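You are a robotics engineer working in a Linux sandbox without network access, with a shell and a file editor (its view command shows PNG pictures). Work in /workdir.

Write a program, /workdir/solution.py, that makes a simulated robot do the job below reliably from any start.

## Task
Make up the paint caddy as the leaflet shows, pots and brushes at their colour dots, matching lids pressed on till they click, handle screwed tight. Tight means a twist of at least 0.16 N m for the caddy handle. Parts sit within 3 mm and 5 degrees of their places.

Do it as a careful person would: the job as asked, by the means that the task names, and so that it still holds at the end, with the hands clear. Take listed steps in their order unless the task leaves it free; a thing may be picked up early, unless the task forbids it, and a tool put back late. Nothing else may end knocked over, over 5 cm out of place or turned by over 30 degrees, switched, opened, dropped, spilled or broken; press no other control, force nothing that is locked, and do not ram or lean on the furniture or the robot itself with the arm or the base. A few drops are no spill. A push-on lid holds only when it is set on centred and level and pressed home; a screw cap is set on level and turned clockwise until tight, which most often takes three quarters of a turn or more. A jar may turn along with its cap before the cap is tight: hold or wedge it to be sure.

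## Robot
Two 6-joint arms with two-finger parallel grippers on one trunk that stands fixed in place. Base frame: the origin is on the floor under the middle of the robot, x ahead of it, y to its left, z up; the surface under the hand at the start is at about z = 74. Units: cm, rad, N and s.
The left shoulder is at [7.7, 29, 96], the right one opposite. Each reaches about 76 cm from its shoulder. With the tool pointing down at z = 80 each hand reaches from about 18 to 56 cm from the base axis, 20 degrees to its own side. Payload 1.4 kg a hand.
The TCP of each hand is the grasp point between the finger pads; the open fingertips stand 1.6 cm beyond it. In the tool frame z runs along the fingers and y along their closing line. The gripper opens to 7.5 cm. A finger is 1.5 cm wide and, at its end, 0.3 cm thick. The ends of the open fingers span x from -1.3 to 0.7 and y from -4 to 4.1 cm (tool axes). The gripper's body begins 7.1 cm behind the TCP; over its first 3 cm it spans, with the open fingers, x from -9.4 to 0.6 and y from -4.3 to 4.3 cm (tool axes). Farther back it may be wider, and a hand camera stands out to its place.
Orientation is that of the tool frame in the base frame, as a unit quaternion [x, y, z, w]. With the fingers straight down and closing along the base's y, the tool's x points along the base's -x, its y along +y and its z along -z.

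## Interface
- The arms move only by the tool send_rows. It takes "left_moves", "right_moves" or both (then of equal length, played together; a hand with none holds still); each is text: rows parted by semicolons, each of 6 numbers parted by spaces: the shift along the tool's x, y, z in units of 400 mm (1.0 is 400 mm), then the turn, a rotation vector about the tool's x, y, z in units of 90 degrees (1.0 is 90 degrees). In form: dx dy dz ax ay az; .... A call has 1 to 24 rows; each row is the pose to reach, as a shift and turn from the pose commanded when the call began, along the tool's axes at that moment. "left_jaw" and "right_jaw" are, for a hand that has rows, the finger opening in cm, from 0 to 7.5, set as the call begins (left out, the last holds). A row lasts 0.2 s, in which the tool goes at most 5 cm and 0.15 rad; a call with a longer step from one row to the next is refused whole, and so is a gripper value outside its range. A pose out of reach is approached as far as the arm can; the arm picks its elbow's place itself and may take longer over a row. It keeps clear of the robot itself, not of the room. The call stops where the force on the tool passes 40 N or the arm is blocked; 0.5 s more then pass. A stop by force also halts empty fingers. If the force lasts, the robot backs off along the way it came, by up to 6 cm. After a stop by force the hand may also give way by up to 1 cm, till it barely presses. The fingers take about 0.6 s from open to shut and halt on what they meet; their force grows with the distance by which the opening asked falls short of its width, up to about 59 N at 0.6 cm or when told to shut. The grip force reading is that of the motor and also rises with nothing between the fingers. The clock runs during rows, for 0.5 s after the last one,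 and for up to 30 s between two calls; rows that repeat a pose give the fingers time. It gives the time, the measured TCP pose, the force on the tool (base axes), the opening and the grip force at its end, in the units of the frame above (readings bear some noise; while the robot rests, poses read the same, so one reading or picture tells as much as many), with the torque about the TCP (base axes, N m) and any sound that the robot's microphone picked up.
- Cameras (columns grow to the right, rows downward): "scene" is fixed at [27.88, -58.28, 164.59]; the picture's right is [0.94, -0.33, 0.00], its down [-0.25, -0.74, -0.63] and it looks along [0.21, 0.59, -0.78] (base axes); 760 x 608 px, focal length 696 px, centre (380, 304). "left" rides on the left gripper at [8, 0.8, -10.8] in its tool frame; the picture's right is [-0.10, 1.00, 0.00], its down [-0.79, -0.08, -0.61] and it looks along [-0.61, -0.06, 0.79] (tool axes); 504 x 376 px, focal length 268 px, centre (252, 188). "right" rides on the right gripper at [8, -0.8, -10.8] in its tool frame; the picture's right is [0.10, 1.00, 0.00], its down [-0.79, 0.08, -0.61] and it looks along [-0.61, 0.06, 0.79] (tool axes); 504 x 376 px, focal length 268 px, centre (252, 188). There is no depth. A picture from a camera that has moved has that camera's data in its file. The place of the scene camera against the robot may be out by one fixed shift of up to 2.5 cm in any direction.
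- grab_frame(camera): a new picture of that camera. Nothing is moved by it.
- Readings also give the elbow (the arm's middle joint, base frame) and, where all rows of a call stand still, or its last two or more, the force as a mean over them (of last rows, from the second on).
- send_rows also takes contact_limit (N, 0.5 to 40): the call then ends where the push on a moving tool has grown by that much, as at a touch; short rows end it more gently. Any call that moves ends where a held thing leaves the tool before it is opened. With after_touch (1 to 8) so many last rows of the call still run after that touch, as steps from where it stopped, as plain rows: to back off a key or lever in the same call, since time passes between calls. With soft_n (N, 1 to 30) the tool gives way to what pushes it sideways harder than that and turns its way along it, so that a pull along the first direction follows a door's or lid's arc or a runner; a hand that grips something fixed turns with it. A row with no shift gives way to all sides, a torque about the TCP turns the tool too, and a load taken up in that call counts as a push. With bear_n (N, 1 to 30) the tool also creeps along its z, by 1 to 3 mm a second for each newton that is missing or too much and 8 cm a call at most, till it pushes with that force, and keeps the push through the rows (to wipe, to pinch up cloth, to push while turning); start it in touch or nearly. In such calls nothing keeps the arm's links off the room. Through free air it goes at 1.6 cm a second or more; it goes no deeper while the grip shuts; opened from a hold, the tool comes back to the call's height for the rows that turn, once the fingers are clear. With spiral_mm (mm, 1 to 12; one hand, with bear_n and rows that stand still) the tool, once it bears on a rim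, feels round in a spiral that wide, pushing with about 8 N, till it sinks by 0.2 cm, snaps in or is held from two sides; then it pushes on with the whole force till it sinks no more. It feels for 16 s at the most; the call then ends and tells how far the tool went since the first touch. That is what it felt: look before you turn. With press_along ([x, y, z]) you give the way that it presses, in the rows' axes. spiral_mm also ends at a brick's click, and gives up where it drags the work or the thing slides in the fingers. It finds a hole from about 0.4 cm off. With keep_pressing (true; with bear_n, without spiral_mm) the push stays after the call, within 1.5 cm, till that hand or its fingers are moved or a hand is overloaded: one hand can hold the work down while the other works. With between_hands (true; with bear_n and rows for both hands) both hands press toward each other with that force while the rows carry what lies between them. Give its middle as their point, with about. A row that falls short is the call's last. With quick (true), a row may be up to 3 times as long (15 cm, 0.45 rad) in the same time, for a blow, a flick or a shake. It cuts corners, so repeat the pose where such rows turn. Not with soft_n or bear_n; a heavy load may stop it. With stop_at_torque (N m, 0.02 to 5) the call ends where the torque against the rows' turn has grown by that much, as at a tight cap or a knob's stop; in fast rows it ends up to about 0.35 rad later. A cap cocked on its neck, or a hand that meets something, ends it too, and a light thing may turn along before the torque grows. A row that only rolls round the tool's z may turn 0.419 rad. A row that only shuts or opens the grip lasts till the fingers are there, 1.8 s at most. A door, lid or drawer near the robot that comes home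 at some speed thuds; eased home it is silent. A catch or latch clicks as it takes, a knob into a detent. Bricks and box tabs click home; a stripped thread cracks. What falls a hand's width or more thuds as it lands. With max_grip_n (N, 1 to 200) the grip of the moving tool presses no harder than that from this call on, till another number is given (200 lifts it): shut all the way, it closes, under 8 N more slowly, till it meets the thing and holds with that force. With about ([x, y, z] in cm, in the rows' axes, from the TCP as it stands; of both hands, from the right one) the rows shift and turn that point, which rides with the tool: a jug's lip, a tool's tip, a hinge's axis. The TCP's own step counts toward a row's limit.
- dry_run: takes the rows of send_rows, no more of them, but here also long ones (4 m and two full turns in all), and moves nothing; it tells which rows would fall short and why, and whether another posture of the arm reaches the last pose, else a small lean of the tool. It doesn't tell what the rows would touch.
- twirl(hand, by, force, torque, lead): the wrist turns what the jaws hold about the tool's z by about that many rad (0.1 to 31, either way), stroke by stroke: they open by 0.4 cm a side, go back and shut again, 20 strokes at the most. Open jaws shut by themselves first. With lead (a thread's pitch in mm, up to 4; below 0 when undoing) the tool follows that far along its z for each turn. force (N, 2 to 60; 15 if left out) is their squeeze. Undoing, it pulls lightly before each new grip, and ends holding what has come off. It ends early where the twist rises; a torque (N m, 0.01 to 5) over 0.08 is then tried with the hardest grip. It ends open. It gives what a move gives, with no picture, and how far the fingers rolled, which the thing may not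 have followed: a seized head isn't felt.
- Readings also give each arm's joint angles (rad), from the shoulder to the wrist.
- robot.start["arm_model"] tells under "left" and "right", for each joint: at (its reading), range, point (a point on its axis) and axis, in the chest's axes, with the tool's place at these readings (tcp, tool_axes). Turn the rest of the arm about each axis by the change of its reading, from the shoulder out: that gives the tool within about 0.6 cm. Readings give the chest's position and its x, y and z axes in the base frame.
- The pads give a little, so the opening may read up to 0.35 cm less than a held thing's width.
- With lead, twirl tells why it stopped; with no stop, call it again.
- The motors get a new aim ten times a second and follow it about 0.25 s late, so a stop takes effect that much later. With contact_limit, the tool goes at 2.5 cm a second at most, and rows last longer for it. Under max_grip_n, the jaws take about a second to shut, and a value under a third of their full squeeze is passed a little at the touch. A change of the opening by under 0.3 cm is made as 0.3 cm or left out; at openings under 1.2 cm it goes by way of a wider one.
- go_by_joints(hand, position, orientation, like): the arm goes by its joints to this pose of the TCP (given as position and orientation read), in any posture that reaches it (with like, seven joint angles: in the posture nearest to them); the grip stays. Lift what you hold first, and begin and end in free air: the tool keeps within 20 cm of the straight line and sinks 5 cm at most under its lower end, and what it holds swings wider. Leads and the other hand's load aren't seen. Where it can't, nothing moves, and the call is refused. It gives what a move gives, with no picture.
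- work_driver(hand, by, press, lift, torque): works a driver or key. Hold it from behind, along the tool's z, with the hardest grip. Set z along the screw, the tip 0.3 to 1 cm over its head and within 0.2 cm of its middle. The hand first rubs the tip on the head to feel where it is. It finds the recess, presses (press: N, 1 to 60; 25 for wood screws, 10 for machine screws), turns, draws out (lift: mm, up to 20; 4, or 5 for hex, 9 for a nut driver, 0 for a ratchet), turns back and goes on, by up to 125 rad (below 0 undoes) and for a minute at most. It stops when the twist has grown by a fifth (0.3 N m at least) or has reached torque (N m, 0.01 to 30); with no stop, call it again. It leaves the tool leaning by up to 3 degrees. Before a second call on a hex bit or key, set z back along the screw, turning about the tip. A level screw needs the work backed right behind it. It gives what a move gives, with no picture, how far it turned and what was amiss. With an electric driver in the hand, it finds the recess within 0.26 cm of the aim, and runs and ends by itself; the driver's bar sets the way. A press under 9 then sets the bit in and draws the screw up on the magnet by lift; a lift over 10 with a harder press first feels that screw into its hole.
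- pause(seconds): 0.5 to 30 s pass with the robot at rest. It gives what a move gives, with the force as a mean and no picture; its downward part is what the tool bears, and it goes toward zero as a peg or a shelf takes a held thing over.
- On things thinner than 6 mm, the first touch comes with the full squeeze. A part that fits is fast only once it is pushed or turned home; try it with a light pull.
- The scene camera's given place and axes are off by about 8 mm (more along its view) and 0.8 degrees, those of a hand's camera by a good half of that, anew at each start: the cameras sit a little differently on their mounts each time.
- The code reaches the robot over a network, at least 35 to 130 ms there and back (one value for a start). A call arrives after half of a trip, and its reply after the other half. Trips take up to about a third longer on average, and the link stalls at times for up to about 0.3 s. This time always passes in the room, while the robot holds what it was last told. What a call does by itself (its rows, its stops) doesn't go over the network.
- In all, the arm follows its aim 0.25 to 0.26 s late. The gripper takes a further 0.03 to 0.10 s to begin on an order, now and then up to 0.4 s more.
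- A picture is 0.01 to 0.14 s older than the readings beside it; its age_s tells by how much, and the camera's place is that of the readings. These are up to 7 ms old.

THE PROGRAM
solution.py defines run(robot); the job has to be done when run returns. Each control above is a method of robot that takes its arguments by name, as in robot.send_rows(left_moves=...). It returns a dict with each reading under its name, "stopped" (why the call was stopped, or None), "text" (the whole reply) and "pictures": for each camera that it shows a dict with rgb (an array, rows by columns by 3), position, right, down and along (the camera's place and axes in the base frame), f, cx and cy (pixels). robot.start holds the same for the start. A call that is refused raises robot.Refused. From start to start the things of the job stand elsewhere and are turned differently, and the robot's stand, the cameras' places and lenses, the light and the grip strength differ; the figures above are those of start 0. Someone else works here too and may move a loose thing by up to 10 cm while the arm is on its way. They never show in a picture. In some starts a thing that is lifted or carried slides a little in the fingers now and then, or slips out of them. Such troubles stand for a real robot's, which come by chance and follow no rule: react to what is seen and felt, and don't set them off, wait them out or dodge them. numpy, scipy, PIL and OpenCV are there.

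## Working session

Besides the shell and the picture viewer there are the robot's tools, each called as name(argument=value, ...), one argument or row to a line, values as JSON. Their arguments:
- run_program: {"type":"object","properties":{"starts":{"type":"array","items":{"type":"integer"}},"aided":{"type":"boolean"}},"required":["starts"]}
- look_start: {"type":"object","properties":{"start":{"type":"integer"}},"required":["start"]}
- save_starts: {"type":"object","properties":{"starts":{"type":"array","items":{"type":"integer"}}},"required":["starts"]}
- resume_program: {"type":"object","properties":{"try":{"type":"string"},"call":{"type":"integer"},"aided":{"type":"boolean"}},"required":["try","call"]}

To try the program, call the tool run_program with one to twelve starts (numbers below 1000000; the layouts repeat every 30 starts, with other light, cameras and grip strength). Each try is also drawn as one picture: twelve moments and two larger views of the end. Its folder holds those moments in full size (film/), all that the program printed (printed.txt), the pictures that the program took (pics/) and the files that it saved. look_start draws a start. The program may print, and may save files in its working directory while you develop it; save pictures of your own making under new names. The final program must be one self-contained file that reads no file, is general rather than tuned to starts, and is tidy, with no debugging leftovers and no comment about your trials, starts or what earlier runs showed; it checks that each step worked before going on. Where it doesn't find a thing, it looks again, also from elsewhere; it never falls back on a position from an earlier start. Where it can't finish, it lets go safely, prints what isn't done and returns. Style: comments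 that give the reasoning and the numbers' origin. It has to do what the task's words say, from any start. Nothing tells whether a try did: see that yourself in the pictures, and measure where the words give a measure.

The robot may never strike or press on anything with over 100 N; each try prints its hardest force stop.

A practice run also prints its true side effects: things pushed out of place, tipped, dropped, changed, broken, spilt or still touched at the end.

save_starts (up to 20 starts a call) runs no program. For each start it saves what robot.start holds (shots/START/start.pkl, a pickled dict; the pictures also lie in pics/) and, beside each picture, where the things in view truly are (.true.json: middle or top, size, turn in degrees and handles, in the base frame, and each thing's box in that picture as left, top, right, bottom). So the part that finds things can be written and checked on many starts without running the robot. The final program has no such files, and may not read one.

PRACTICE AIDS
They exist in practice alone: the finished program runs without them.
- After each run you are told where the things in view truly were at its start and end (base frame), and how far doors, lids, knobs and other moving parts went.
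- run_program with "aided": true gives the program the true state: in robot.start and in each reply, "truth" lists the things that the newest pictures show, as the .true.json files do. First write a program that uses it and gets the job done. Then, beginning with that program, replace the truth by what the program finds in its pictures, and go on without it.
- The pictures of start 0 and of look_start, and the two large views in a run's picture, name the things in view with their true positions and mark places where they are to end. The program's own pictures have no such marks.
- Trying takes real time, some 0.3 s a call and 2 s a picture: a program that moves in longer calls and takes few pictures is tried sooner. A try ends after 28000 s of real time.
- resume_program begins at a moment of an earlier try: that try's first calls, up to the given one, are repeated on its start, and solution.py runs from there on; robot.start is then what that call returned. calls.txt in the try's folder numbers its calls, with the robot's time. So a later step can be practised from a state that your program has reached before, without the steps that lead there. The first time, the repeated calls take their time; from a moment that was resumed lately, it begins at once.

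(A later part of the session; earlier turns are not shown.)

View /workdir/v/m2.png

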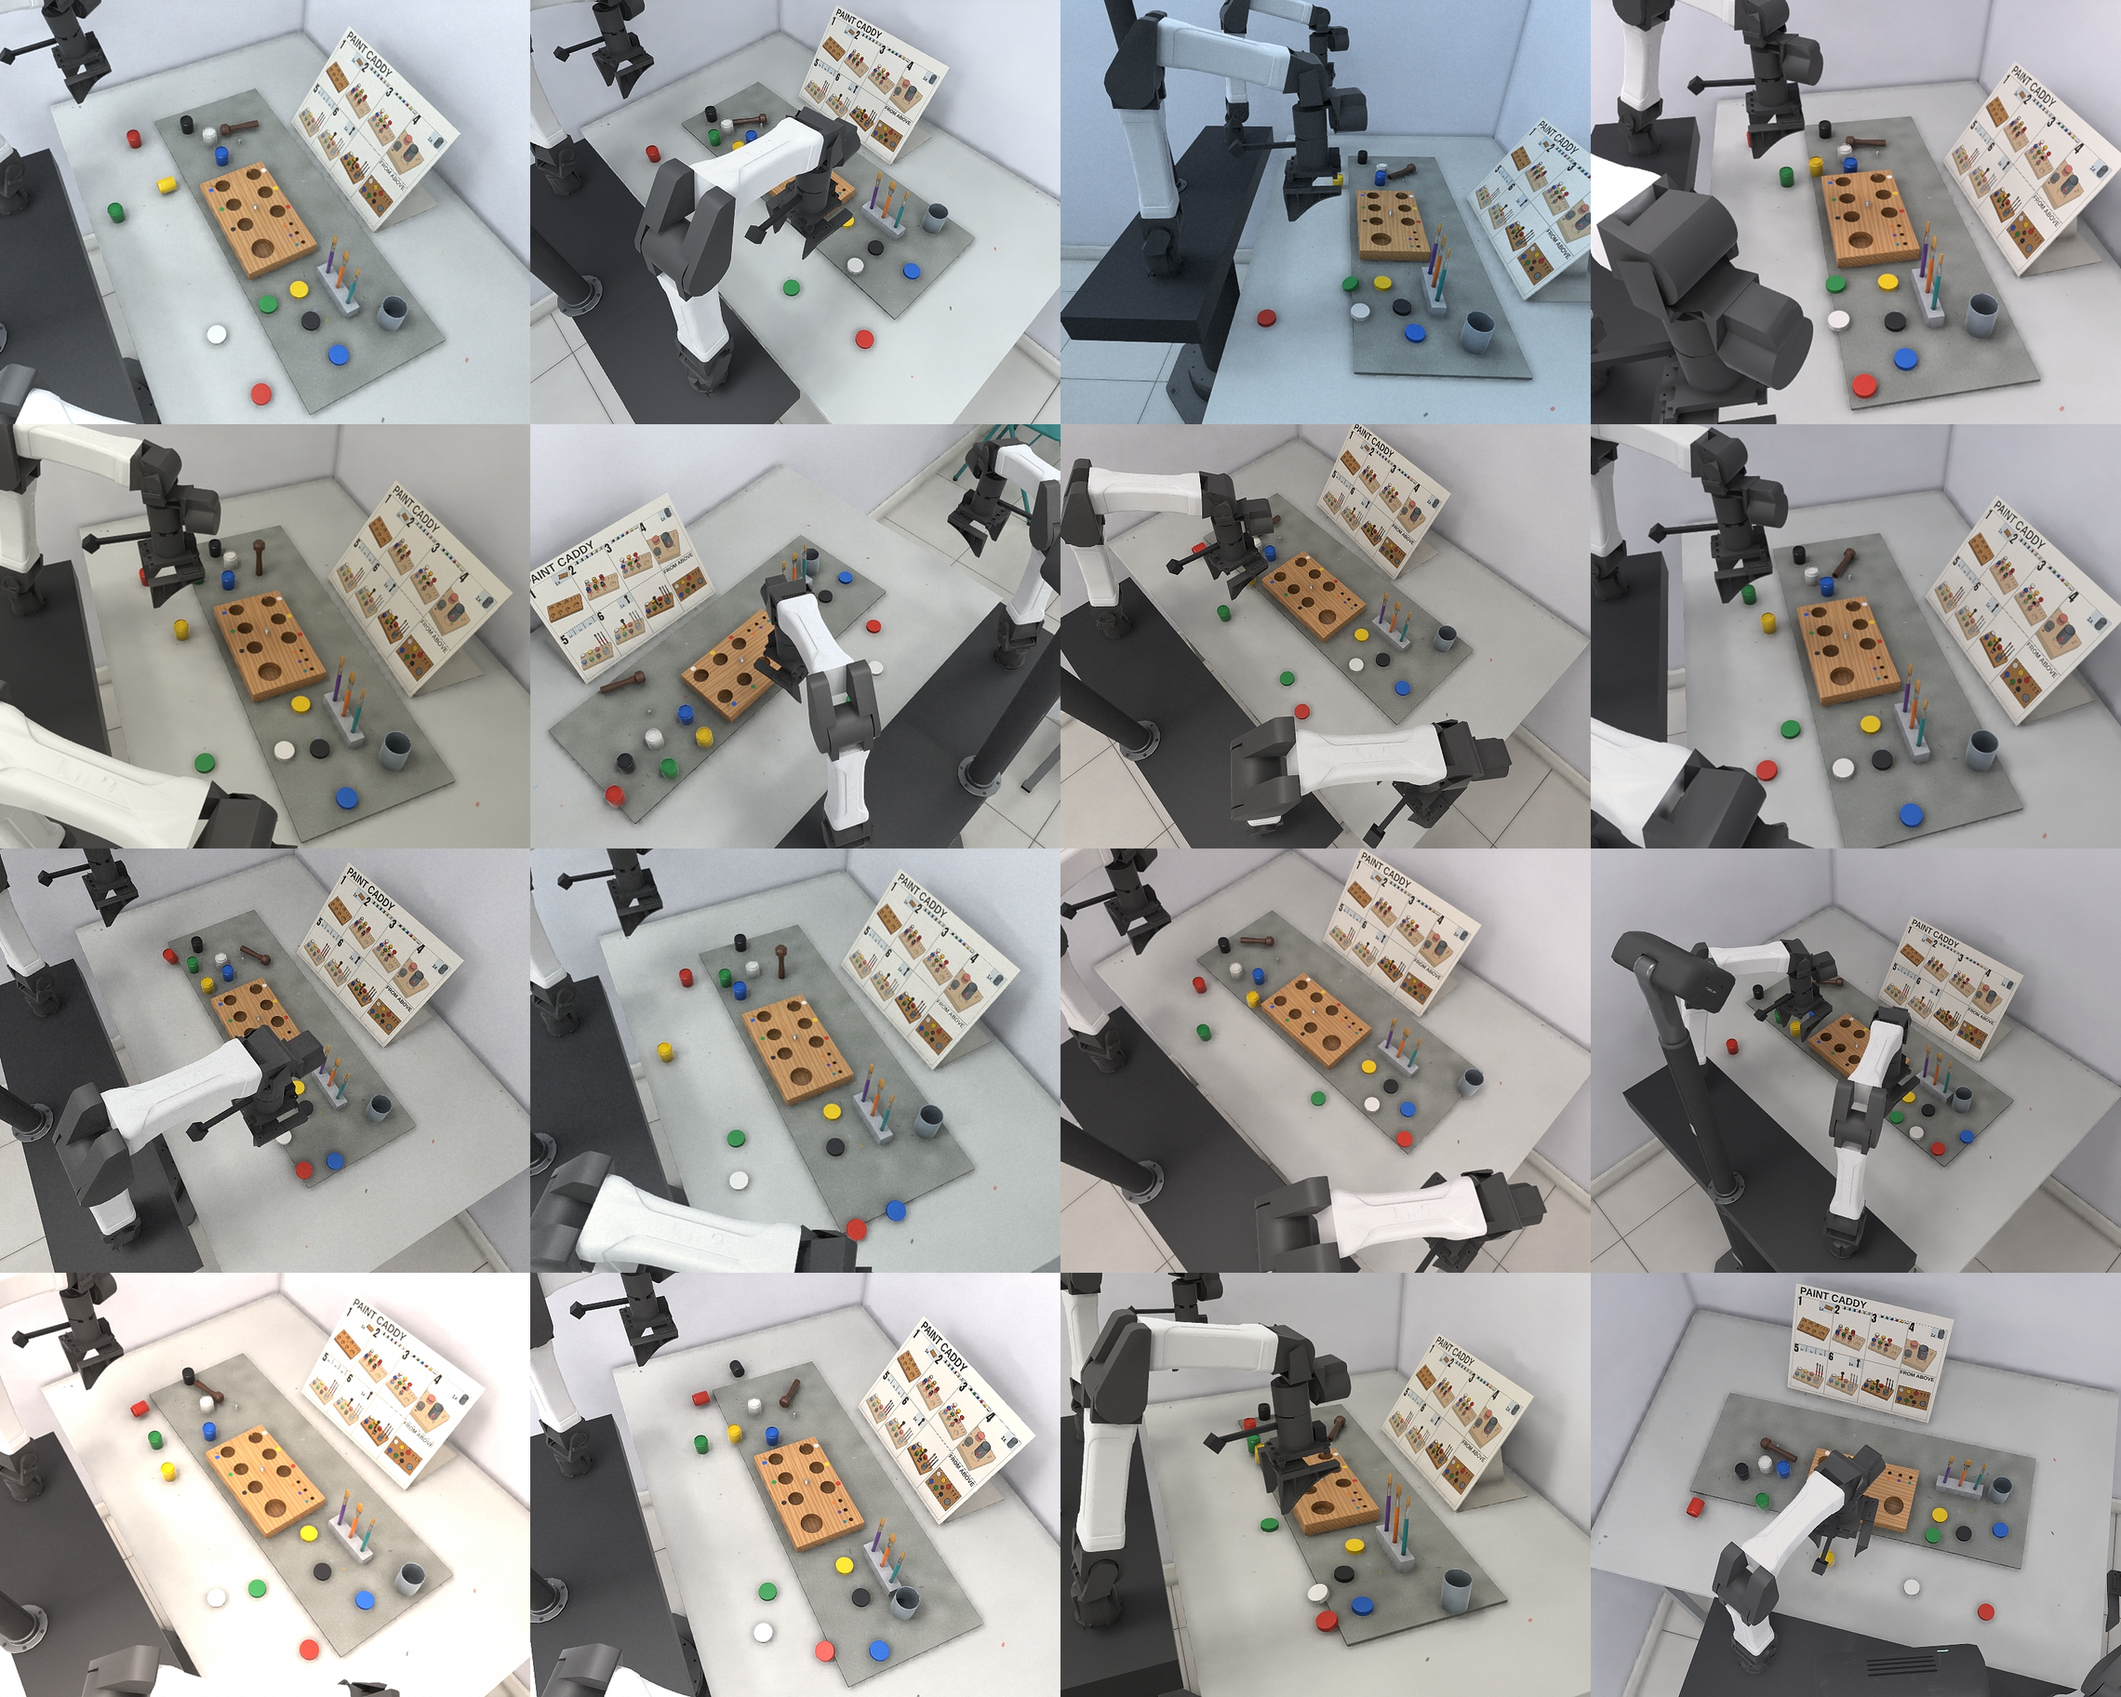

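```bash
cd /workdir; cat > solution.py <<'EOF'
import numpy as np, pickle, os, time, sys
from scipy.spatial.transform import Rotation as Rot
LOG=[]
def run(robot):
    print(os.getcwd(), os.listdir('.'), sys.version, [a for a in dir(robot) if not a.startswith('__')])
    st=robot.start
    print(st.keys())
    cmd={h:(np.array(st[h+'_position']),Rot.from_quat(st[h+'_orientation']).as_matrix()) for h in('left','right')}
    def move(h,p,R,**kw):
        p0,R0=cmd[h]
        d=R0.T@(np.array(p)-p0); rv=Rot.from_matrix(R0.T@R).as_rotvec()
        n=int(max(np.ceil(np.linalg.norm(d)/3),np.ceil(np.linalg.norm(rv)/0.1),1))
        rows=';'.join(' '.join('%.5f'%v for v in np.r_[d*k/n/40,rv*k/n/(np.pi/2)]) for k in range(1,n+1))
        t=time.time()
        r=robot.send_rows(**{h+'_moves':rows},**kw)
        cmd[h]=(np.array(p,float),R)
        print('MOVE',h,p,'->',r[h+'_position'],np.degrees(Rot.from_matrix(Rot.from_quat(r[h+'_orientation']).as_matrix()@R.T).as_rotvec()).round(2),r[h+'_force'],r['stopped'],list(r['pictures']),round(time.time()-t,2))
        LOG.append((h,p,R,r))
        return r
    def grab(c):
        t=time.time()
        r=robot.grab_frame(camera=c); LOG.append((c,None,None,r)); print('grab',c,round(time.time()-t,2)); return r
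    D=np.diag([-1.,1,-1])
    def O(yaw=0,pitch=0): return Rot.from_euler('z',yaw,degrees=True).as_matrix()@Rot.from_euler('y',-pitch,degrees=True).as_matrix()@D
    r=move('left',[40,12,97],O()); print(r['text']); print({k:v for k,v in r.items() if k not in('text','pictures')})
    r=grab('left'); print(r['text']); print(r.keys())
    move('left',[50,10,95],O()); grab('left')
    move('left',[54,10,90],O()); grab('left')
    move('left',[54,10,85],O()); grab('left')
    move('left',[54,10,85],O(),left_jaw=3.6); grab('left')
    move('left',[54,10,85],O(),left_jaw=0); grab('left'); grab('scene')
    move('left',[60,36,88],O(),left_jaw=7.5); grab('left')
    move('left',[54,37,86],O()); grab('left')
    move('left',[40,37,95],O()); grab('left')
    move('right',[45,-20,98],O()); grab('right')
    move('right',[52,-20,85],O()); grab('right'); grab('scene')
    r=robot.dry_run(right_moves='-0.9 0 0 0 0 0'); print(r)
    r=robot.pause(seconds=1); print(r)
    pickle.dump(LOG,open('log.pkl','wb'))
EOF
```

```text
(no output)
```

run_program(
  starts=[0],
  aided=true,
)

```text
start 0: the program ran to its end; ended at 19 s after 26 calls; force stops 0; side effects: none; picture: runs/004_start0/film.png
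truly, at the start (base frame, cm): white paint pot middle [50.2, 37.4, 77.0], turned -49.0 degrees; yellow paint pot middle [33.0, 27.7, 76.1], turned -119.0 degrees; red paint pot middle [46.6, 51.7, 77.0], turned 37.0 degrees; blue paint pot middle [55.9, 28.6, 77.0], turned -81.0 degrees; green paint pot middle [27.5, 39.2, 76.1], turned -1.0 degrees; black paint pot middle [53.5, 48.0, 77.0], turned 158.0 degrees; orange paintbrush middle [61.2, -16.0, 83.3], turned -90.0 degrees; purple paintbrush middle [61.2, -12.0, 83.3], turned -90.0 degrees; teal paintbrush middle [61.2, -20.0, 83.3], turned -90.0 degrees; rinse beaker middle [68.0, -13.8, 78.2], turned 75.0 degrees; white pot lid middle [42.9, -23.3, 75.2], turned -19.0 degrees; yellow pot lid middle [54.2, -12.0, 75.4], turned -90.0 degrees; red pot lid middle [49.8, -34.0, 75.4], turned -170.0 degrees; blue pot lid middle [54.2, -28.0, 75.4], turned -90.0 degrees; green pot lid middle [33.1, -15.9, 74.5], turned -22.0 degrees; black pot lid middle [54.2, -20.0, 75.4], turned -90.0 degrees
truly, at the end (base frame, cm): white paint pot middle [50.2, 37.4, 77.0], turned -49.0 degrees; yellow paint pot middle [33.0, 27.7, 76.1], turned -119.0 degrees; red paint pot middle [46.6, 51.7, 77.0], turned 37.0 degrees; blue paint pot middle [55.9, 28.6, 77.0], turned -81.0 degrees; green paint pot middle [27.5, 39.2, 76.1], turned -1.0 degrees; black paint pot middle [53.5, 48.0, 77.0], turned 158.0 degrees; orange paintbrush middle [61.2, -16.0, 83.3], turned -90.0 degrees; teal paintbrush middle [61.2, -20.0, 83.3], turned -90.0 degrees; rinse beaker middle [68.0, -13.8, 78.2], turned 75.0 degrees; white pot lid middle [42.9, -23.3, 75.2], turned -19.0 degrees; yellow pot lid middle [54.2, -12.0, 75.4], turned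 -90.0 degrees; red pot lid middle [49.8, -34.0, 75.4], turned -170.0 degrees; blue pot lid middle [54.2, -28.0, 75.4], turned -90.0 degrees; green pot lid middle [33.1, -15.9, 74.5], turned -22.0 degrees; black pot lid middle [54.2, -20.0, 75.4], turned -90.0 degrees; caddy handle middle [63.2, 32.1, 76.2], turned -22.0 degrees
05, 0.05, -0.08], 'right_finger_gap': 7.49, 'right_gripper_force': 0.0, 'right_joint angles': [0.166, 0.951, 0.0, 0.909, 1.279, 1.562, 0.168], 'right_elbow': [29.2, -26.09, 111.29], 'chest position': [-0.0, -0.01, 96.0], 'chest axes': [[1.0, 0.0, 0.0], [0.0, 1.0, 0.0], [0.0, 0.0, 1.0]], 'truth': [{'name': 'white paint pot', 'centre': [50.2, 37.4, 77.0], 'size': [3.6, 3.6, 4.2], 'yaw': -49.0, 'tilt': 0, 'foot_top_z': [74.9, 79.1]}, {'name': 'yellow paint pot', 'centre': [33.0, 27.7, 76.1], 'size': [3.6, 3.6, 4.2], 'yaw': -119.0, 'tilt': 0, 'foot_top_z': [74.0, 78.2]}, {'name': 'red paint pot', 'centre': [46.6, 51.7, 77.0], 'size': [3.6, 3.6, 4.2], 'yaw': 37.0, 'tilt': 0, 'foot_top_z': [74.9, 79.1]}, {'name': 'blue paint pot', 'centre': [55.9, 28.6, 77.0], 'size': [3.6, 3.6, 4.2], 'yaw': -81.0, 'tilt': 0, 'foot_top_z': [74.9, 79.1]}, {'name': 'green paint pot', 'centre': [27.5, 39.2, 76.1], 'size': [3.6, 3.6, 4.2], 'yaw': -1.0, 'tilt': 0, 'foot_top_z': [74.0, 78.2]}, {'name': 'black paint pot', 'centre': [53.5, 48.0, 77.0], 'size': [3.6, 3.6, 4.2], 'yaw': 158.0, 'tilt': 0, 'foot_top_z': [74.9, 79.1]}, {'name': 'orange paintbrush', 'centre': [61.2, -16.0, 83.3], 'size': [1.6, 0.9, 16.8], 'yaw': -90.0, 'tilt': 0, 'foot_top_z': [74.9, 91.7]}, {'name': 'teal paintbrush', 'centre': [61.2, -20.0, 83.3], 'size': [0.9, 0.9, 16.8], 'yaw': -90.0, 'tilt': 0, 'foot_top_z': [74.9, 91.7]}, {'name': 'rinse beaker', 'centre': [68.0, -13.8, 78.2], 'size': [5.0, 5.0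, 6.6], 'yaw': 75.0, 'tilt': 0, 'foot_top_z': [74.9, 81.5]}, {'name': 'white pot lid', 'centre': [42.9, -23.3, 75.2], 'size': [4.0, 4.0, 1.1], 'yaw': -19.0, 'tilt': 21, 'foot_top_z': [73.8, 76.6]}, {'name': 'yellow pot lid', 'centre': [54.2, -12.0, 75.4], 'size': [4.0, 4.0, 1.1], 'yaw': -90.0, 'tilt': 0, 'foot_top_z': [74.9, 76.0]}, {'name': 'red pot lid', 'centre': [49.8, -34.0, 75.4], 'size': [4.0, 4.0, 1.1], 'yaw': -170.0, 'tilt': 0, 'foot_top_z': [74.9, 76.0]}, {'name': 'blue pot lid', 'centre': [54.2, -28.0, 75.4], 'size': [4.0, 4.0, 1.1], 'yaw': -90.0, 'tilt': 0, 'foot_top_z': [74.9, 76.0]}, {'name': 'green pot lid', 'centre': [33.1, -15.9, 74.5], 'size': [4.0, 4.0, 1.1], 'yaw': -22.0, 'tilt': 0, 'foot_top_z': [74.0, 75.1]}, {'name': 'black pot lid', 'centre': [54.2, -20.0, 75.4], 'size': [4.0, 4.0, 1.1], 'yaw': -90.0, 'tilt': 0, 'foot_top_z': [74.9, 76.0]}, {'name': 'caddy handle', 'centre': [63.2, 32.1, 76.2], 'size': [3.1, 3.1, 10.7], 'yaw': -22.0, 'tilt': 86, 'foot_top_z': [74.3, 78.1]}], 'pictures': {}}
```

```bash
cd /workdir/runs/004_start0; ls -R . | head -80; cut -c1-900 printed.txt; cat calls.txt | cut -c1-200
```

```text
.:
calls.txt
film
film.png
log.pkl
pics
printed.txt
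solution.py

./film:
00_0s.png
01_0s.png
02_6s.png
03_6s.png
04_7s.png
05_7s.png
06_13s.png
07_13s.png
08_17s.png
09_17s.png
10_19s.png
11_19s.png

./pics:
000_left.json
000_left.png
000_right.json
000_right.png
000_scene.json
000_scene.png
002_left.json
002_left.png
004_left.json
004_left.png
006_left.json
006_left.png
008_left.json
008_left.png
011_left.json
011_left.png
013_left.json
013_left.png
014_scene.json
014_scene.png
016_left.json
016_left.png
018_left.json
018_left.png
021_left.json
021_left.png
023_right.json
023_right.png
025_right.json
025_right.png
026_scene.json
026_scene.png
/workdir/runs/004_start0 ['.link', 'solution.py', 'printed.txt', 'pics'] 3.13.15 (main, Aug  5 2026, 12:25:43) [GCC 15.3.0] ['Refused', '_answer', '_n', 'start']
dict_keys(['stopped', 'text', 'clock', 'left_position', 'left_orientation', 'left_force', 'left_moment', 'left_finger_gap', 'left_gripper_force', 'left_joint angles', 'left_elbow', 'right_position', 'right_orientation', 'right_force', 'right_moment', 'right_finger_gap', 'right_gripper_force', 'right_joint angles', 'right_elbow', 'chest position', 'chest axes', 'truth', 'pictures', 'arm_model'])
MOVE left [40, 12, 97] -> [40.09, 11.31, 97.31] [-1.6  -1.72  0.69] [-7.9, 3.5, -4.7] None [] 0.5
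clock: 1.4
left_position: [40.09, 11.31, 97.31]
left_orientation: [-0.006, 1.0, -0.014, 0.015]
left_force: [-7.9, 3.5, -4.7]
left_moment: [-0.11, -0.08, 0.08]
left_finger_gap: 7.49
left_gripper_force: 0.0
left_joint angles: [0.447, 0.597, 0.0, 1.07, 1.435, 1.559, 0.459]
left_elbow: [21.19, 22.71, 117.79]
right_position: [25.63, -46.29, 100.47]
right_orientation: [0.008, 1.0, 0.003, -0.007]
right_force: [0.2, -0.3, 0.0]
right_moment: [0.01, -0.01, 0.01]
right_finger_gap: 7.49
right_gripper_force: 0.1
right_joint angles: [-0.595, 0.087, 0.0, 1.641, 1.429, 1.574, -0.581]
right_elbow: [9.48, -32.4, 122.31]
left joints allow a turn about the tool's z of: [2.618, -1.571]
chest position: [-0.0, -0.01, 96.0]
chest axes: [[1.0, 0.0, 0.0], [0.0, 1.0, 0.0], [0.0, 0.0, 1.0]]
{'stopped': None, 'clock': 1.4, 'left_position': [40.09, 11.31, 97.31], 'left_orientation': [-0.006, 1.0, -0.014, 0.015], 'left_force': [-7.9, 3.5, -4.7], 'left_moment': [-0.11, -0.08, 0.08], 'left_finger_gap': 7.49, 'left_gripper_force': 0.0, 'left_joint angles': [0.447, 0.597, 0.0, 1.07, 1.435, 1.559, 0.459], 'left_elbow': [21.19, 22.71, 117.79], 'right_position': [25.63, -46.29, 100.47], 'right_orientation': [0.008, 1.0, 0.003, -0.007], 'right_force': [0.2, -0.3, 0.0], 'right_moment': [0.01, -0.01, 0.01], 'right_finger_gap': 7.49, 'right_gripper_force': 0.1, 'right_joint angles': [-0.595, 0.087, 0.0, 1.641, 1.429, 1.574, -0.581], 'right_elbow': [9.48, -32.4, 122.31], "left joints allow a turn about the tool's z of": [2.618, -1.571], 'chest position': [-0.0, -0.01, 96.0], 'chest axes': [[1.0, 0.0, 0.0], [0.0, 1.0, 0.0], [0.0, 0.0, 1.0]], 'truth': [{'name': 'white paint pot', 'centre': 
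grab left 0.36
taken
dict_keys(['stopped', 'text', 'taken', 'truth', 'pictures'])
MOVE left [50, 10, 95] -> [42.37, 11.02, 96.75] [-1.26 -1.15  0.57] [-9.2, 2.9, -4.3] None [] 0.36
grab left 0.34
MOVE left [54, 10, 90] -> [46.06, 11.2, 91.95] [-0.8  -0.23  0.57] [-11.5, 3.6, -3.8] None [] 0.39
grab left 0.32
MOVE left [54, 10, 85] -> [45.54, 11.35, 86.36] [0.23 2.06 0.46] [6.3, -2.3, 1.4] None [] 0.37
grab left 0.33
MOVE left [54, 10, 85] -> [45.85, 11.22, 85.94] [-0.11  1.38  0.46] [5.9, -3.4, -0.1] None [] 0.39
grab left 0.54
MOVE left [54, 10, 85] -> [45.84, 11.23, 85.94] [-0.11  1.38  0.46] [5.3, -2.4, 1.1] None [] 0.37
grab left 0.3
grab scene 0.63
MOVE left [60, 36, 88] -> [54.7, 36.0, 89.77] [ 0.69 -8.49  1.03] [-12.2, -1.0, -4.0] None [] 0.83
grab left 0.37
MOVE left [54, 37, 86] -> [44.84, 36.16, 86.31] [-0.69  4.01  0.57] [9.1, 0.8, 0.1] None [] 0.43
grab left 0.34
MOVE left [40, 37, 95] -> [32.74, 36.7, 95.76] [ 0.23 -1.72  0.69] [4.8, 0.6, 2.4] None [] 0.59
grab left 0.56
MOVE right [45, -20, 98] -> [44.99, -21.86, 98.34] [ 1.38 -5.27  0.8 ] [-9.8, -2.9, -5.0] None [] 0.88
grab right 0.36
MOVE right [52, -20, 85] -> [49.08, -21.86, 85.71] [ 0.34  1.15 -0.11] [-10.1, -0.9, -1.5] None [] 0.53
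grab right 0.35
grab scene 0.56
{'stopped': None, 'text': 'right hand would fall short: row 1 (row 1: joint 4 at its end (1 is at the shoulder); short by 33.3 cm and 0.0 rad; no clear posture reaches the last pose from here)', 'right hand would fall short': 'row 1 (row 1: joint 4 at its end (1 is at the shoulder); short by 33.3 cm and 0.0 rad; no clear posture reaches the last pose from here)', 'truth': [{'name': 'white paint pot', 'centre': [50.2, 37.4, 77.0], 'size': [3.6, 3.6, 4.2], 'yaw': -49.0, 'tilt': 0, 'foot_top_z': [74.9, 79.1]}, {'name': 'yellow paint pot', 'centre': [33.0, 27.7, 76.1], 'size': [3.6, 3.6, 4.2], 'yaw': -119.0, 'tilt': 0, 'foot_top_z': [74.0, 78.2]}, {'name': 'red paint pot', 'centre': [46.6, 51.7, 77.0], 'size': [3.6, 3.6, 4.2], 'yaw': 37.0, 'tilt': 0, 'foot_top_z': [74.9, 79.1]}, {'name': 'blue paint pot', 'centre': [55.9, 28.6, 77.0], 'size': [3.6, 3.6, 4.2], 'yaw': -81.0, 'tilt': 0, 'foot_t
{'stopped': None, 'text': 'clock: 19.0\nleft_position: [32.55, 36.7, 95.69]\nleft_orientation: [-0.004, 1.0, 0.001, 0.011]\nleft_force: [4.4, -0.3, 1.8]\nleft_mean force: [4.76, 0.18, 1.19]\nleft_moment: [0.03, -0.11, 0.08]\nleft_finger_gap: 7.49\nleft_gripper_force: 0.1\nleft_joint angles: [-0.216, 0.152, 0.0, 1.749, 1.218, 1.569, -0.206]\nleft_elbow: [11.9, 31.29, 122.1]\nright_position: [49.65, -21.79, 86.06]\nright_orientation: [0.001, 1.0, 0.004, 0.001]\nright_force: [-11.4, -1.2, -0.3]\nright_mean force: [-10.96, -1.41, -1.04]\nright_moment: [0.05, 0.05, -0.08]\nright_finger_gap: 7.49\nright_gripper_force: 0.0\nright_joint angles: [0.166, 0.951, 0.0, 0.909, 1.279, 1.562, 0.168]\nright_elbow: [29.2, -26.09, 111.29]\nchest position: [-0.0, -0.01, 96.0]\nchest axes: [[1.0, 0.0, 0.0], [0.0, 1.0, 0.0], [0.0, 0.0, 1.0]]', 'clock': 19.0, 'left_position': [32.55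, 36.7, 95.69], 'left_orient
1 1.4 s send_rows
2 1.4 s grab_frame
3 2.4 s send_rows
4 2.5 s grab_frame
5 3.7 s send_rows
6 3.8 s grab_frame
7 4.8 s send_rows
8 4.8 s grab_frame
9 6.0 s send_rows
10 6.1 s grab_frame
11 7.1 s send_rows
12 7.2 s grab_frame
13 7.2 s grab_frame
14 9.6 s send_rows
15 9.7 s grab_frame
16 10.9 s send_rows
17 10.9 s grab_frame
18 12.7 s send_rows
19 12.8 s grab_frame
20 15.6 s send_rows
21 15.7 s grab_frame
22 17.2 s send_rows
23 17.3 s grab_frame
24 17.4 s grab_frame
25 17.5 s dry_run
26 19.0 s pause
```

View /workdir/runs/004_start0/film.png

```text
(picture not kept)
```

```bash
cd /workdir; mkdir -p dev; cat > dev/kin.py <<'EOF'
import numpy as np, pickle
from scipy.spatial.transform import Rotation as Rot
from scipy.optimize import least_squares
class Kin:
    def __init__(s,m,chest=np.array([0,0,96.])):
        s.at=np.array(m['at']); s.rng=np.array(m['range']); s.pt=np.array(m['point'])+chest; s.ax=np.array(m['axis'],float)
        s.tcp=np.array(m['tcp'])+chest; s.R=np.array(m['tool_axes']).T
        s.J=[0,1,3,4,5,6]
    def fk(s,q):
        R=np.eye(3); t=np.zeros(3)
        for j in s.J:
            a=s.ax[j]/np.linalg.norm(s.ax[j])
            Rj=Rot.from_rotvec(a*(q[j]-s.at[j])).as_matrix()
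            t=t+R@(s.pt[j]-Rj@s.pt[j]); R=R@Rj
        return R@s.tcp+t,R@s.R
    def ik(s,p,R,q0=None,lim=False):
        q0=s.at.copy() if q0 is None else np.array(q0)
        def f(x):
            q=np.zeros(7); q[s.J]=x
            a,b=s.fk(q); return np.r_[a-p,20*Rot.from_matrix(b@R.T).as_rotvec()]
        r=least_squares(f,q0[s.J]); q=np.zeros(7); q[s.J]=r.x
        return q,np.linalg.norm(r.fun)
D=np.diag([-1.,1,-1])
def O(yaw=0,pitch=0,roll=0): return Rot.from_euler('z',yaw,degrees=True).as_matrix()@Rot.from_euler('y',-pitch,degrees=True).as_matrix()@Rot.from_euler('x',roll,degrees=True).as_matrix()@D
EOF
cd dev; python3 -c "
from kin import *
np.set_printoptions(precision=3,suppress=True,linewidth=200)
s=pickle.load(open('../shots/0/start.pkl','rb'))
K={h:Kin(s['arm_model'][h]) for h in('left','right')}
L=pickle.load(open('../runs/004_start0/log.pkl','rb'))
for h,p,R,r in L:
    if p is None: continue
    a,b=K[h].fk(r[h+'_joint angles'])
    print(h,p,r[h+'_position'],a-r[h+'_position'],np.degrees(Rot.from_matrix(b@Rot.from_quat(r[h+'_orientation']).as_matrix().T).as_rotvec()),r[h+'_joint angles'],K[h].ik(np.array(p),R)[0]); print([l for l in r['text'].split('\n') if not l.startswith(('left_','right_','chest','clock'))])
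k=K['left']
for pitch in(0,5,10,20,30,45,60):
  print('pitch',pitch)
  for z in (76,78,80,82,85,88,92,96,100,105):
    ok=[]
    q=None
    for x in range(16,84,2):
        q,e=k.ik(np.array([x,30,z]),O(0,pitch),q if q is not None and e<0.01 else None)
        if e<0.01 and np.all(q>=k.rng[:,0]-1e-6) and np.all(q<=k.rng[:,1]+1e-6): ok.append(x-6)
    print('  ',z,(min(ok),max(ok)) if ok else None)
"
```

```text
left [40, 12, 97] [40.09, 11.31, 97.31] [-0.022 -0.025  0.002] [ 0.004 -0.034 -0.016] [0.447, 0.597, 0.0, 1.07, 1.435, 1.559, 0.459] [0.438 0.625 0.    1.042 1.475 1.571 0.438]
["left joints allow a turn about the tool's z of: [2.618, -1.571]"]
left [50, 10, 95] [42.37, 11.02, 96.75] [-0.031 -0.014  0.016] [-0.066 -0.116 -0.07 ] [0.431, 0.726, 0.0, 0.88, 1.506, 1.559, 0.44] [0.39  1.119 0.    0.24  1.687 1.568 0.398]
['left hand out of reach, approached as far as the arm can: row 2 (row 2: joint 4 at its end (1 is at the shoulder); short by 2.7 cm and 0.0 rad)', "left joints allow a turn about the tool's z of: [0.349, -1.571]"]
left [54, 10, 90] [46.06, 11.2, 91.95] [-0.02  -0.028  0.027] [ 0.019 -0.043  0.051] [0.396, 0.929, 0.0, 0.714, 1.489, 1.56, 0.407] [0.363 1.224 0.    0.24  1.542 1.568 0.373]
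["left joints allow a turn about the tool's z of: [2.443, -1.571]"]
left [54, 10, 85] [45.54, 11.35, 86.36] [-0.002  0.041 -0.004] [0.016 0.091 0.065] [0.396, 0.944, 0.0, 0.918, 1.316, 1.56, 0.405] [0.364 1.319 0.    0.24  1.483 1.569 0.371]
["left joints allow a turn about the tool's z of: [2.443, -1.571]"]
left [54, 10, 85] [45.85, 11.22, 85.94] [ 0.016  0.016 -0.011] [-0.05  -0.044  0.061] [0.396, 0.944, 0.0, 0.932, 1.286, 1.559, 0.405] [0.364 1.319 0.    0.24  1.483 1.569 0.371]
["left joints allow a turn about the tool's z of: [2.443, -1.571]"]
left [54, 10, 85] [45.84, 11.23, 85.94] [-0.018  0.033 -0.002] [-0.009  0.062 -0.053] [0.396, 0.944, 0.0, 0.932, 1.288, 1.559, 0.403] [0.364 1.319 0.    0.24  1.483 1.569 0.371]
["left joints allow a turn about the tool's z of: [2.443, -1.571]"]
left [60, 36, 88] [54.7, 36.0, 89.77] [-0.022 -0.021 -0.033] [-0.018  0.106  0.035] [-0.115, 1.082, 0.0, 0.499, 1.414, 1.567, -0.096] [-0.102  1.266  0.     0.24   1.452  1.571 -0.106]
['left hand out of reach, approached as far as the arm can: row 9 (row 9: joint 4 at its end (1 is at the shoulder); short by 2.1 cm and 0.0 rad)', "left joints allow a turn about the tool's z of: [1.92, -2.269]"]
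left [54, 37, 86] [44.84, 36.16, 86.31] [-0.015  0.031  0.026] [-0.085  0.002  0.121] [-0.145, 0.782, 0.0, 1.218, 1.213, 1.567, -0.133] [-0.133  1.296  0.     0.24   1.577  1.571 -0.133]
["left joints allow a turn about the tool's z of: [1.92, -2.269]"]
left [40, 37, 95] [32.74, 36.7, 95.76] [-0.002  0.008 -0.008] [0.014 0.088 0.053] [-0.215, 0.154, 0.0, 1.744, 1.215, 1.569, -0.202] [-0.18   0.464  0.     1.37   1.308  1.571 -0.18 ]
["left joints allow a turn about the tool's z of: [1.92, -2.443]"]
right [45, -20, 98] [44.99, -21.86, 98.34] [ 0.046 -0.021  0.019] [ 0.087 -0.09   0.025] [0.183, 0.611, 0.0, 0.998, 1.436, 1.562, 0.169] [0.227 0.766 0.    0.764 1.612 1.571 0.227]
['right hand out of reach, approached as far as the arm can: row 11 (row 11: joint 4 at its end (1 is at the shoulder); short by 2.7 cm and 0.0 rad)', "right joints allow a turn about the tool's z of: [1.92, -2.269]"]
right [52, -20, 85] [49.08, -21.86, 85.71] [0.007 0.055 0.02 ] [-0.024 -0.024  0.109] [0.168, 0.949, 0.0, 0.93, 1.281, 1.562, 0.168] [0.196 1.169 0.    0.534 1.438 1.571 0.196]
["right joints allow a turn about the tool's z of: [1.92, -2.269]"]
pitch 0
   76 (10, 48)
   78 (10, 48)
   80 (10, 48)
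   82 (10, 48)
   85 (10, 46)
   88 (10, 46)
   92 (10, 44)
   96 (10, 40)
   100 (10, 34)
   105 None
pitch 5
   76 (10, 50)
   78 (10, 50)
   80 (10, 50)
   82 (10, 50)
   85 (10, 48)
   88 (10, 48)
   92 (10, 46)
   96 (10, 44)
   100 (10, 38)
   105 (20, 28)
pitch 10
   76 (10, 52)
   78 (10, 52)
   80 (10, 52)
   82 (10, 52)
   85 (10, 50)
   88 (10, 50)
   92 (10, 48)
   96 (10, 46)
   100 (10, 42)
   105 (16, 36)
pitch 20
   76 (14, 56)
   78 (14, 56)
   80 (10, 56)
   82 (10, 56)
   85 (10, 56)
   88 (10, 54)
   92 (10, 52)
   96 (10, 50)
   100 (10, 48)
   105 (12, 44)
pitch 30
   76 (20, 60)
   78 (18, 60)
   80 (16, 60)
   82 (10, 60)
   85 (10, 60)
   88 (10, 58)
   92 (10, 58)
   96 (10, 56)
   100 (10, 54)
   105 (10, 50)
pitch 45
   76 (26, 66)
   78 None
   80 None
   82 None
   85 None
   88 (14, 66)
   92 (10, 64)
   96 (10, 62)
   100 (10, 60)
   105 (10, 58)
pitch 60
   76 None
   78 None
   80 None
   82 None
   85 None
   88 None
   92 (18, 70)
   96 (16, 68)
   100 (12, 68)
   105 (10, 64)
```

```bash
cd /workdir; cat > dev/mont.py <<'EOF'
import sys
from PIL import Image, ImageDraw
def mont(files,out,cols=3,scale=1):
    ims=[Image.open(f).convert('RGB') for f in files]
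    w,h=int(504*scale),int(376*scale)
    W=Image.new('RGB',(w*cols,h*((len(ims)+cols-1)//cols)))
    for i,(im,f) in enumerate(zip(ims,files)):
        im=im.resize((w,h),Image.LANCZOS); ImageDraw.Draw(im).text((4,4),f.split('/')[-1],fill=(255,0,255))
        W.paste(im,(w*(i%cols),h*(i//cols)))
    W.save(out)
if __name__=='__main__':
    mont(sys.argv[4:],sys.argv[1],int(sys.argv[2]),float(sys.argv[3]))
EOF
python3 dev/mont.py v/a.png 3 1.3 runs/004_start0/pics/0{04,06,08,11,13,16,18,23,25}_[lr]*.png
```

```text
(no output)
```

View /workdir/v/a.png

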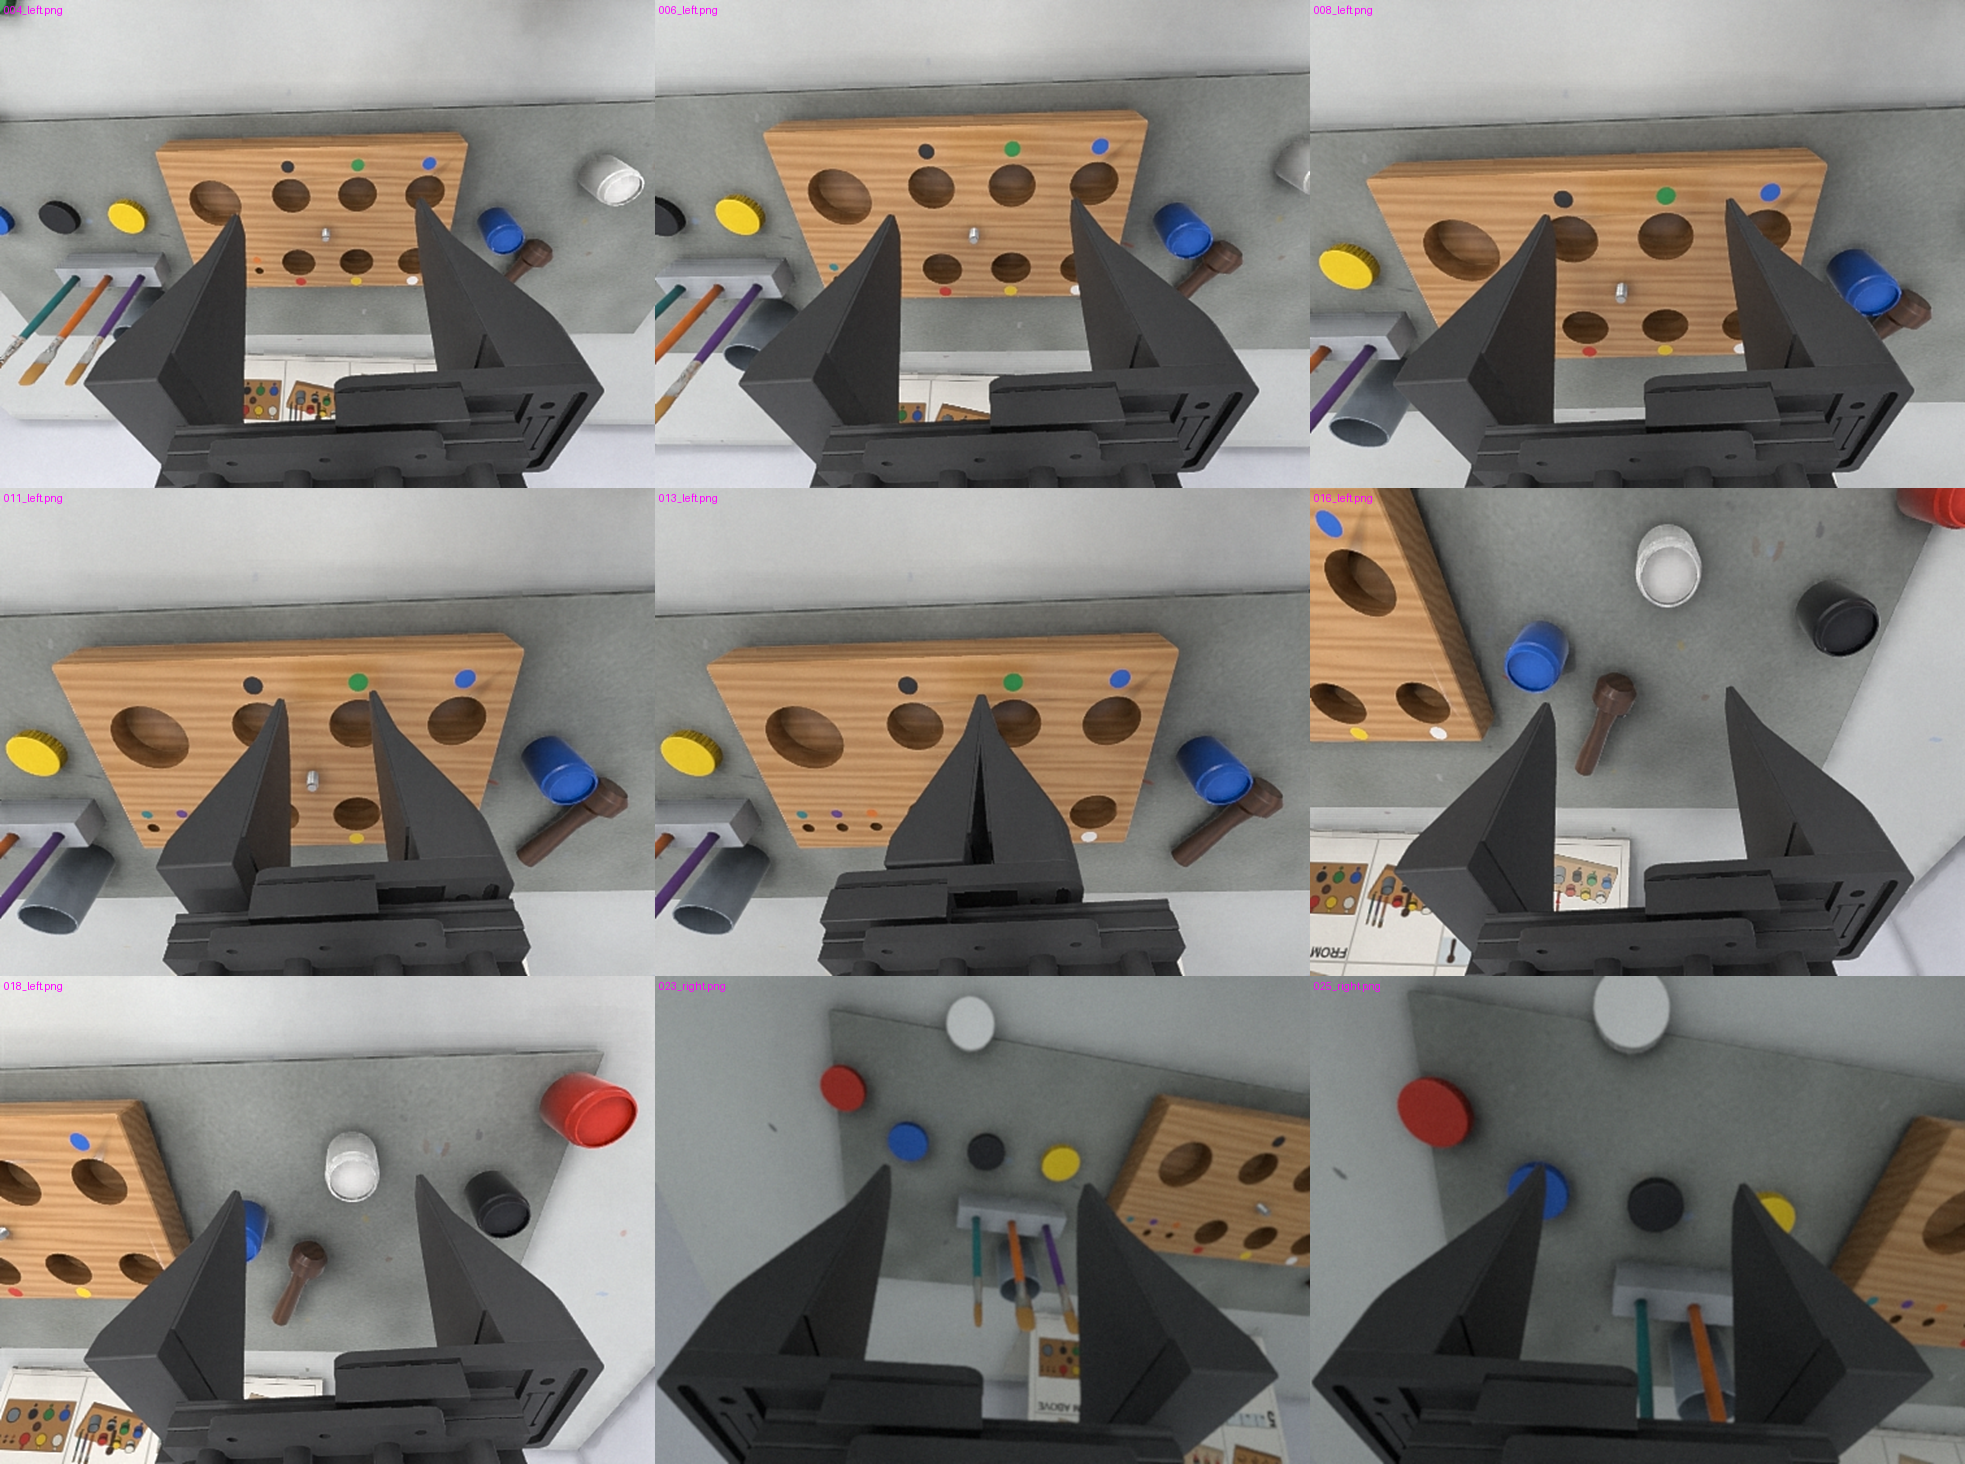

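```bash
cd /workdir; df -h . | tail -1; python3 -c "
import cv2,scipy,numpy;print(cv2.__version__,scipy.__version__,numpy.__version__)
try:
  import matplotlib; print('mpl')
except Exception as e: print(e)"
cat > dev/kin.py <<'EOF'
import numpy as np, pickle
from scipy.spatial.transform import Rotation as Rot
def rot(axis,a):
    return Rot.from_rotvec(np.multiply.outer(np.asarray(a,float),np.eye(3)['xyz'.index(axis)])).as_matrix()
DOWN=np.diag([-1.,1,-1])
def O(yaw=0,pitch=0,roll=0): return rot('z',np.radians(yaw))@rot('y',-np.radians(pitch))@rot('x',np.radians(roll))@DOWN
class Kin:
    def __init__(s,m,chest=np.array([0,0,96.])):
        J=[0,1,3,4,5,6]
        s.at=np.array(m['at'])[J]; s.rng=np.array(m['range'])[J]; pt=np.array(m['point'])[J]+chest; ax=np.array(m['axis'],float)[J]
        tcp=np.array(m['tcp'])+chest; R=np.array(m['tool_axes']).T
        s.base=np.r_[pt[0,:2],pt[1,2]]; s.sign=np.sign(ax[0,2])
        s.l0=np.linalg.norm(pt[1,:2]-pt[0,:2]); s.l1=np.linalg.norm(pt[2]-pt[1]); s.l2=np.linalg.norm(pt[3]-pt[2])
        d=pt[3]-pt[2]; s.bend=s.at[1]+s.at[2]-np.arctan2(np.hypot(*d[:2]),d[2])
        w=pt[4]+ax[4]*((pt[5]-pt[4])@ax[4]); s.l3=np.linalg.norm(w-pt[3]); s.tool=R.T@(tcp-w)
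    def frames(s,q):
        q=np.asarray(q,float)
        A=rot('z',s.sign*q[...,0]); e=lambda a:(A@rot('y',a))[...,2]
        p1=s.base+s.l0*A[...,0]; p2=p1+s.l1*e(q[...,1]); p3=p2+s.l2*e(q[...,1]+q[...,2]-s.bend)
        B=A@rot('y',q[...,1]+q[...,2]+q[...,3]); p4=p3+s.l3*B[...,2]
        C=B@rot('x',-s.sign*(q[...,4]-np.pi/2)*-1*-1); R=C@rot('z',s.sign*q[...,5])
        return A,B,C,R,p1,p2,p3,p4
    def fk(s,q):
        A,B,C,R,p1,p2,p3,p4=s.frames(q); return p4+R@s.tool,R
if __name__=='__main__':
    np.set_printoptions(precision=3,suppress=True,linewidth=200)
    s=pickle.load(open('../shots/0/start.pkl','rb'))
    for h in('left','right'):
        k=Kin(s['arm_model'][h]); print(vars(k))
        A,B,C,R,*_=k.frames(k.at); print(A[:,2],B[:,0],C[:,2]); print(k.fk(k.at)); print(s['arm_model'][h]['tcp'],np.array(s['arm_model'][h]['tool_axes']).T)
EOF
cd dev; python3 kin.py
```

```text
/dev/vda        252G  1.6G   80G   2% /
4.12.0 1.16.1 2.3.5
No module named 'matplotlib'
{'at': array([0.543, 0.265, 1.541, 1.319, 1.553, 0.527]), 'rng': array([[-2.583,  3.019],
       [-1.536,  2.059],
       [ 0.035,  3.054],
       [-1.536,  1.536],
       [ 0.035,  3.107],
       [-2.059,  2.059]]), 'base': array([ 6., 30., 96.]), 'sign': np.float64(-1.0), 'l0': np.float64(2.001424492705133), 'l1': np.float64(26.39892800853853), 'l2': np.float64(25.222739740163043), 'bend': np.float64(0.24042777529357529), 'l3': np.float64(7.4050236327258085), 'tool': array([ 4.401, -0.005, 16.629])}
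[0. 0. 1.] [-0.856  0.517 -0.016] [ 0.023  0.007 -1.   ]
(array([31.302, 12.479, 97.48 ]), array([[-1.   ,  0.017,  0.023],
       [ 0.017,  1.   ,  0.007],
       [-0.023,  0.007, -1.   ]]))
[30.99, 11.97, 1.56] [[-1.     0.017  0.005]
 [ 0.017  1.    -0.024]
 [-0.005 -0.024 -1.   ]]
{'at': array([-0.596,  0.087,  1.64 ,  1.43 ,  1.574, -0.581]), 'rng': array([[-2.583,  3.019],
       [-1.536,  2.059],
       [ 0.035,  3.054],
       [-1.536,  1.536],
       [ 0.035,  3.107],
       [-2.059,  2.059]]), 'base': array([  6., -30.,  96.]), 'sign': np.float64(1.0), 'l0': np.float64(2.002498439450079), 'l1': np.float64(26.39887308200863), 'l2': np.float64(25.217938060039724), 'bend': np.float64(0.24020015331939315), 'l3': np.float64(7.392292693115956), 'tool': array([ 4.401, -0.004, 16.633])}
[0. 0. 1.] [-0.828  0.561  0.015] [-0.011  0.011 -1.   ]
(array([ 25.682, -46.198, 100.445]), array([[-1.   ,  0.015, -0.011],
       [ 0.015,  1.   ,  0.011],
       [ 0.011,  0.011, -1.   ]]))
[25.63, -46.29, 4.46] [[-1.     0.015 -0.014]
 [ 0.015  1.     0.006]
 [ 0.014  0.005 -1.   ]]
```

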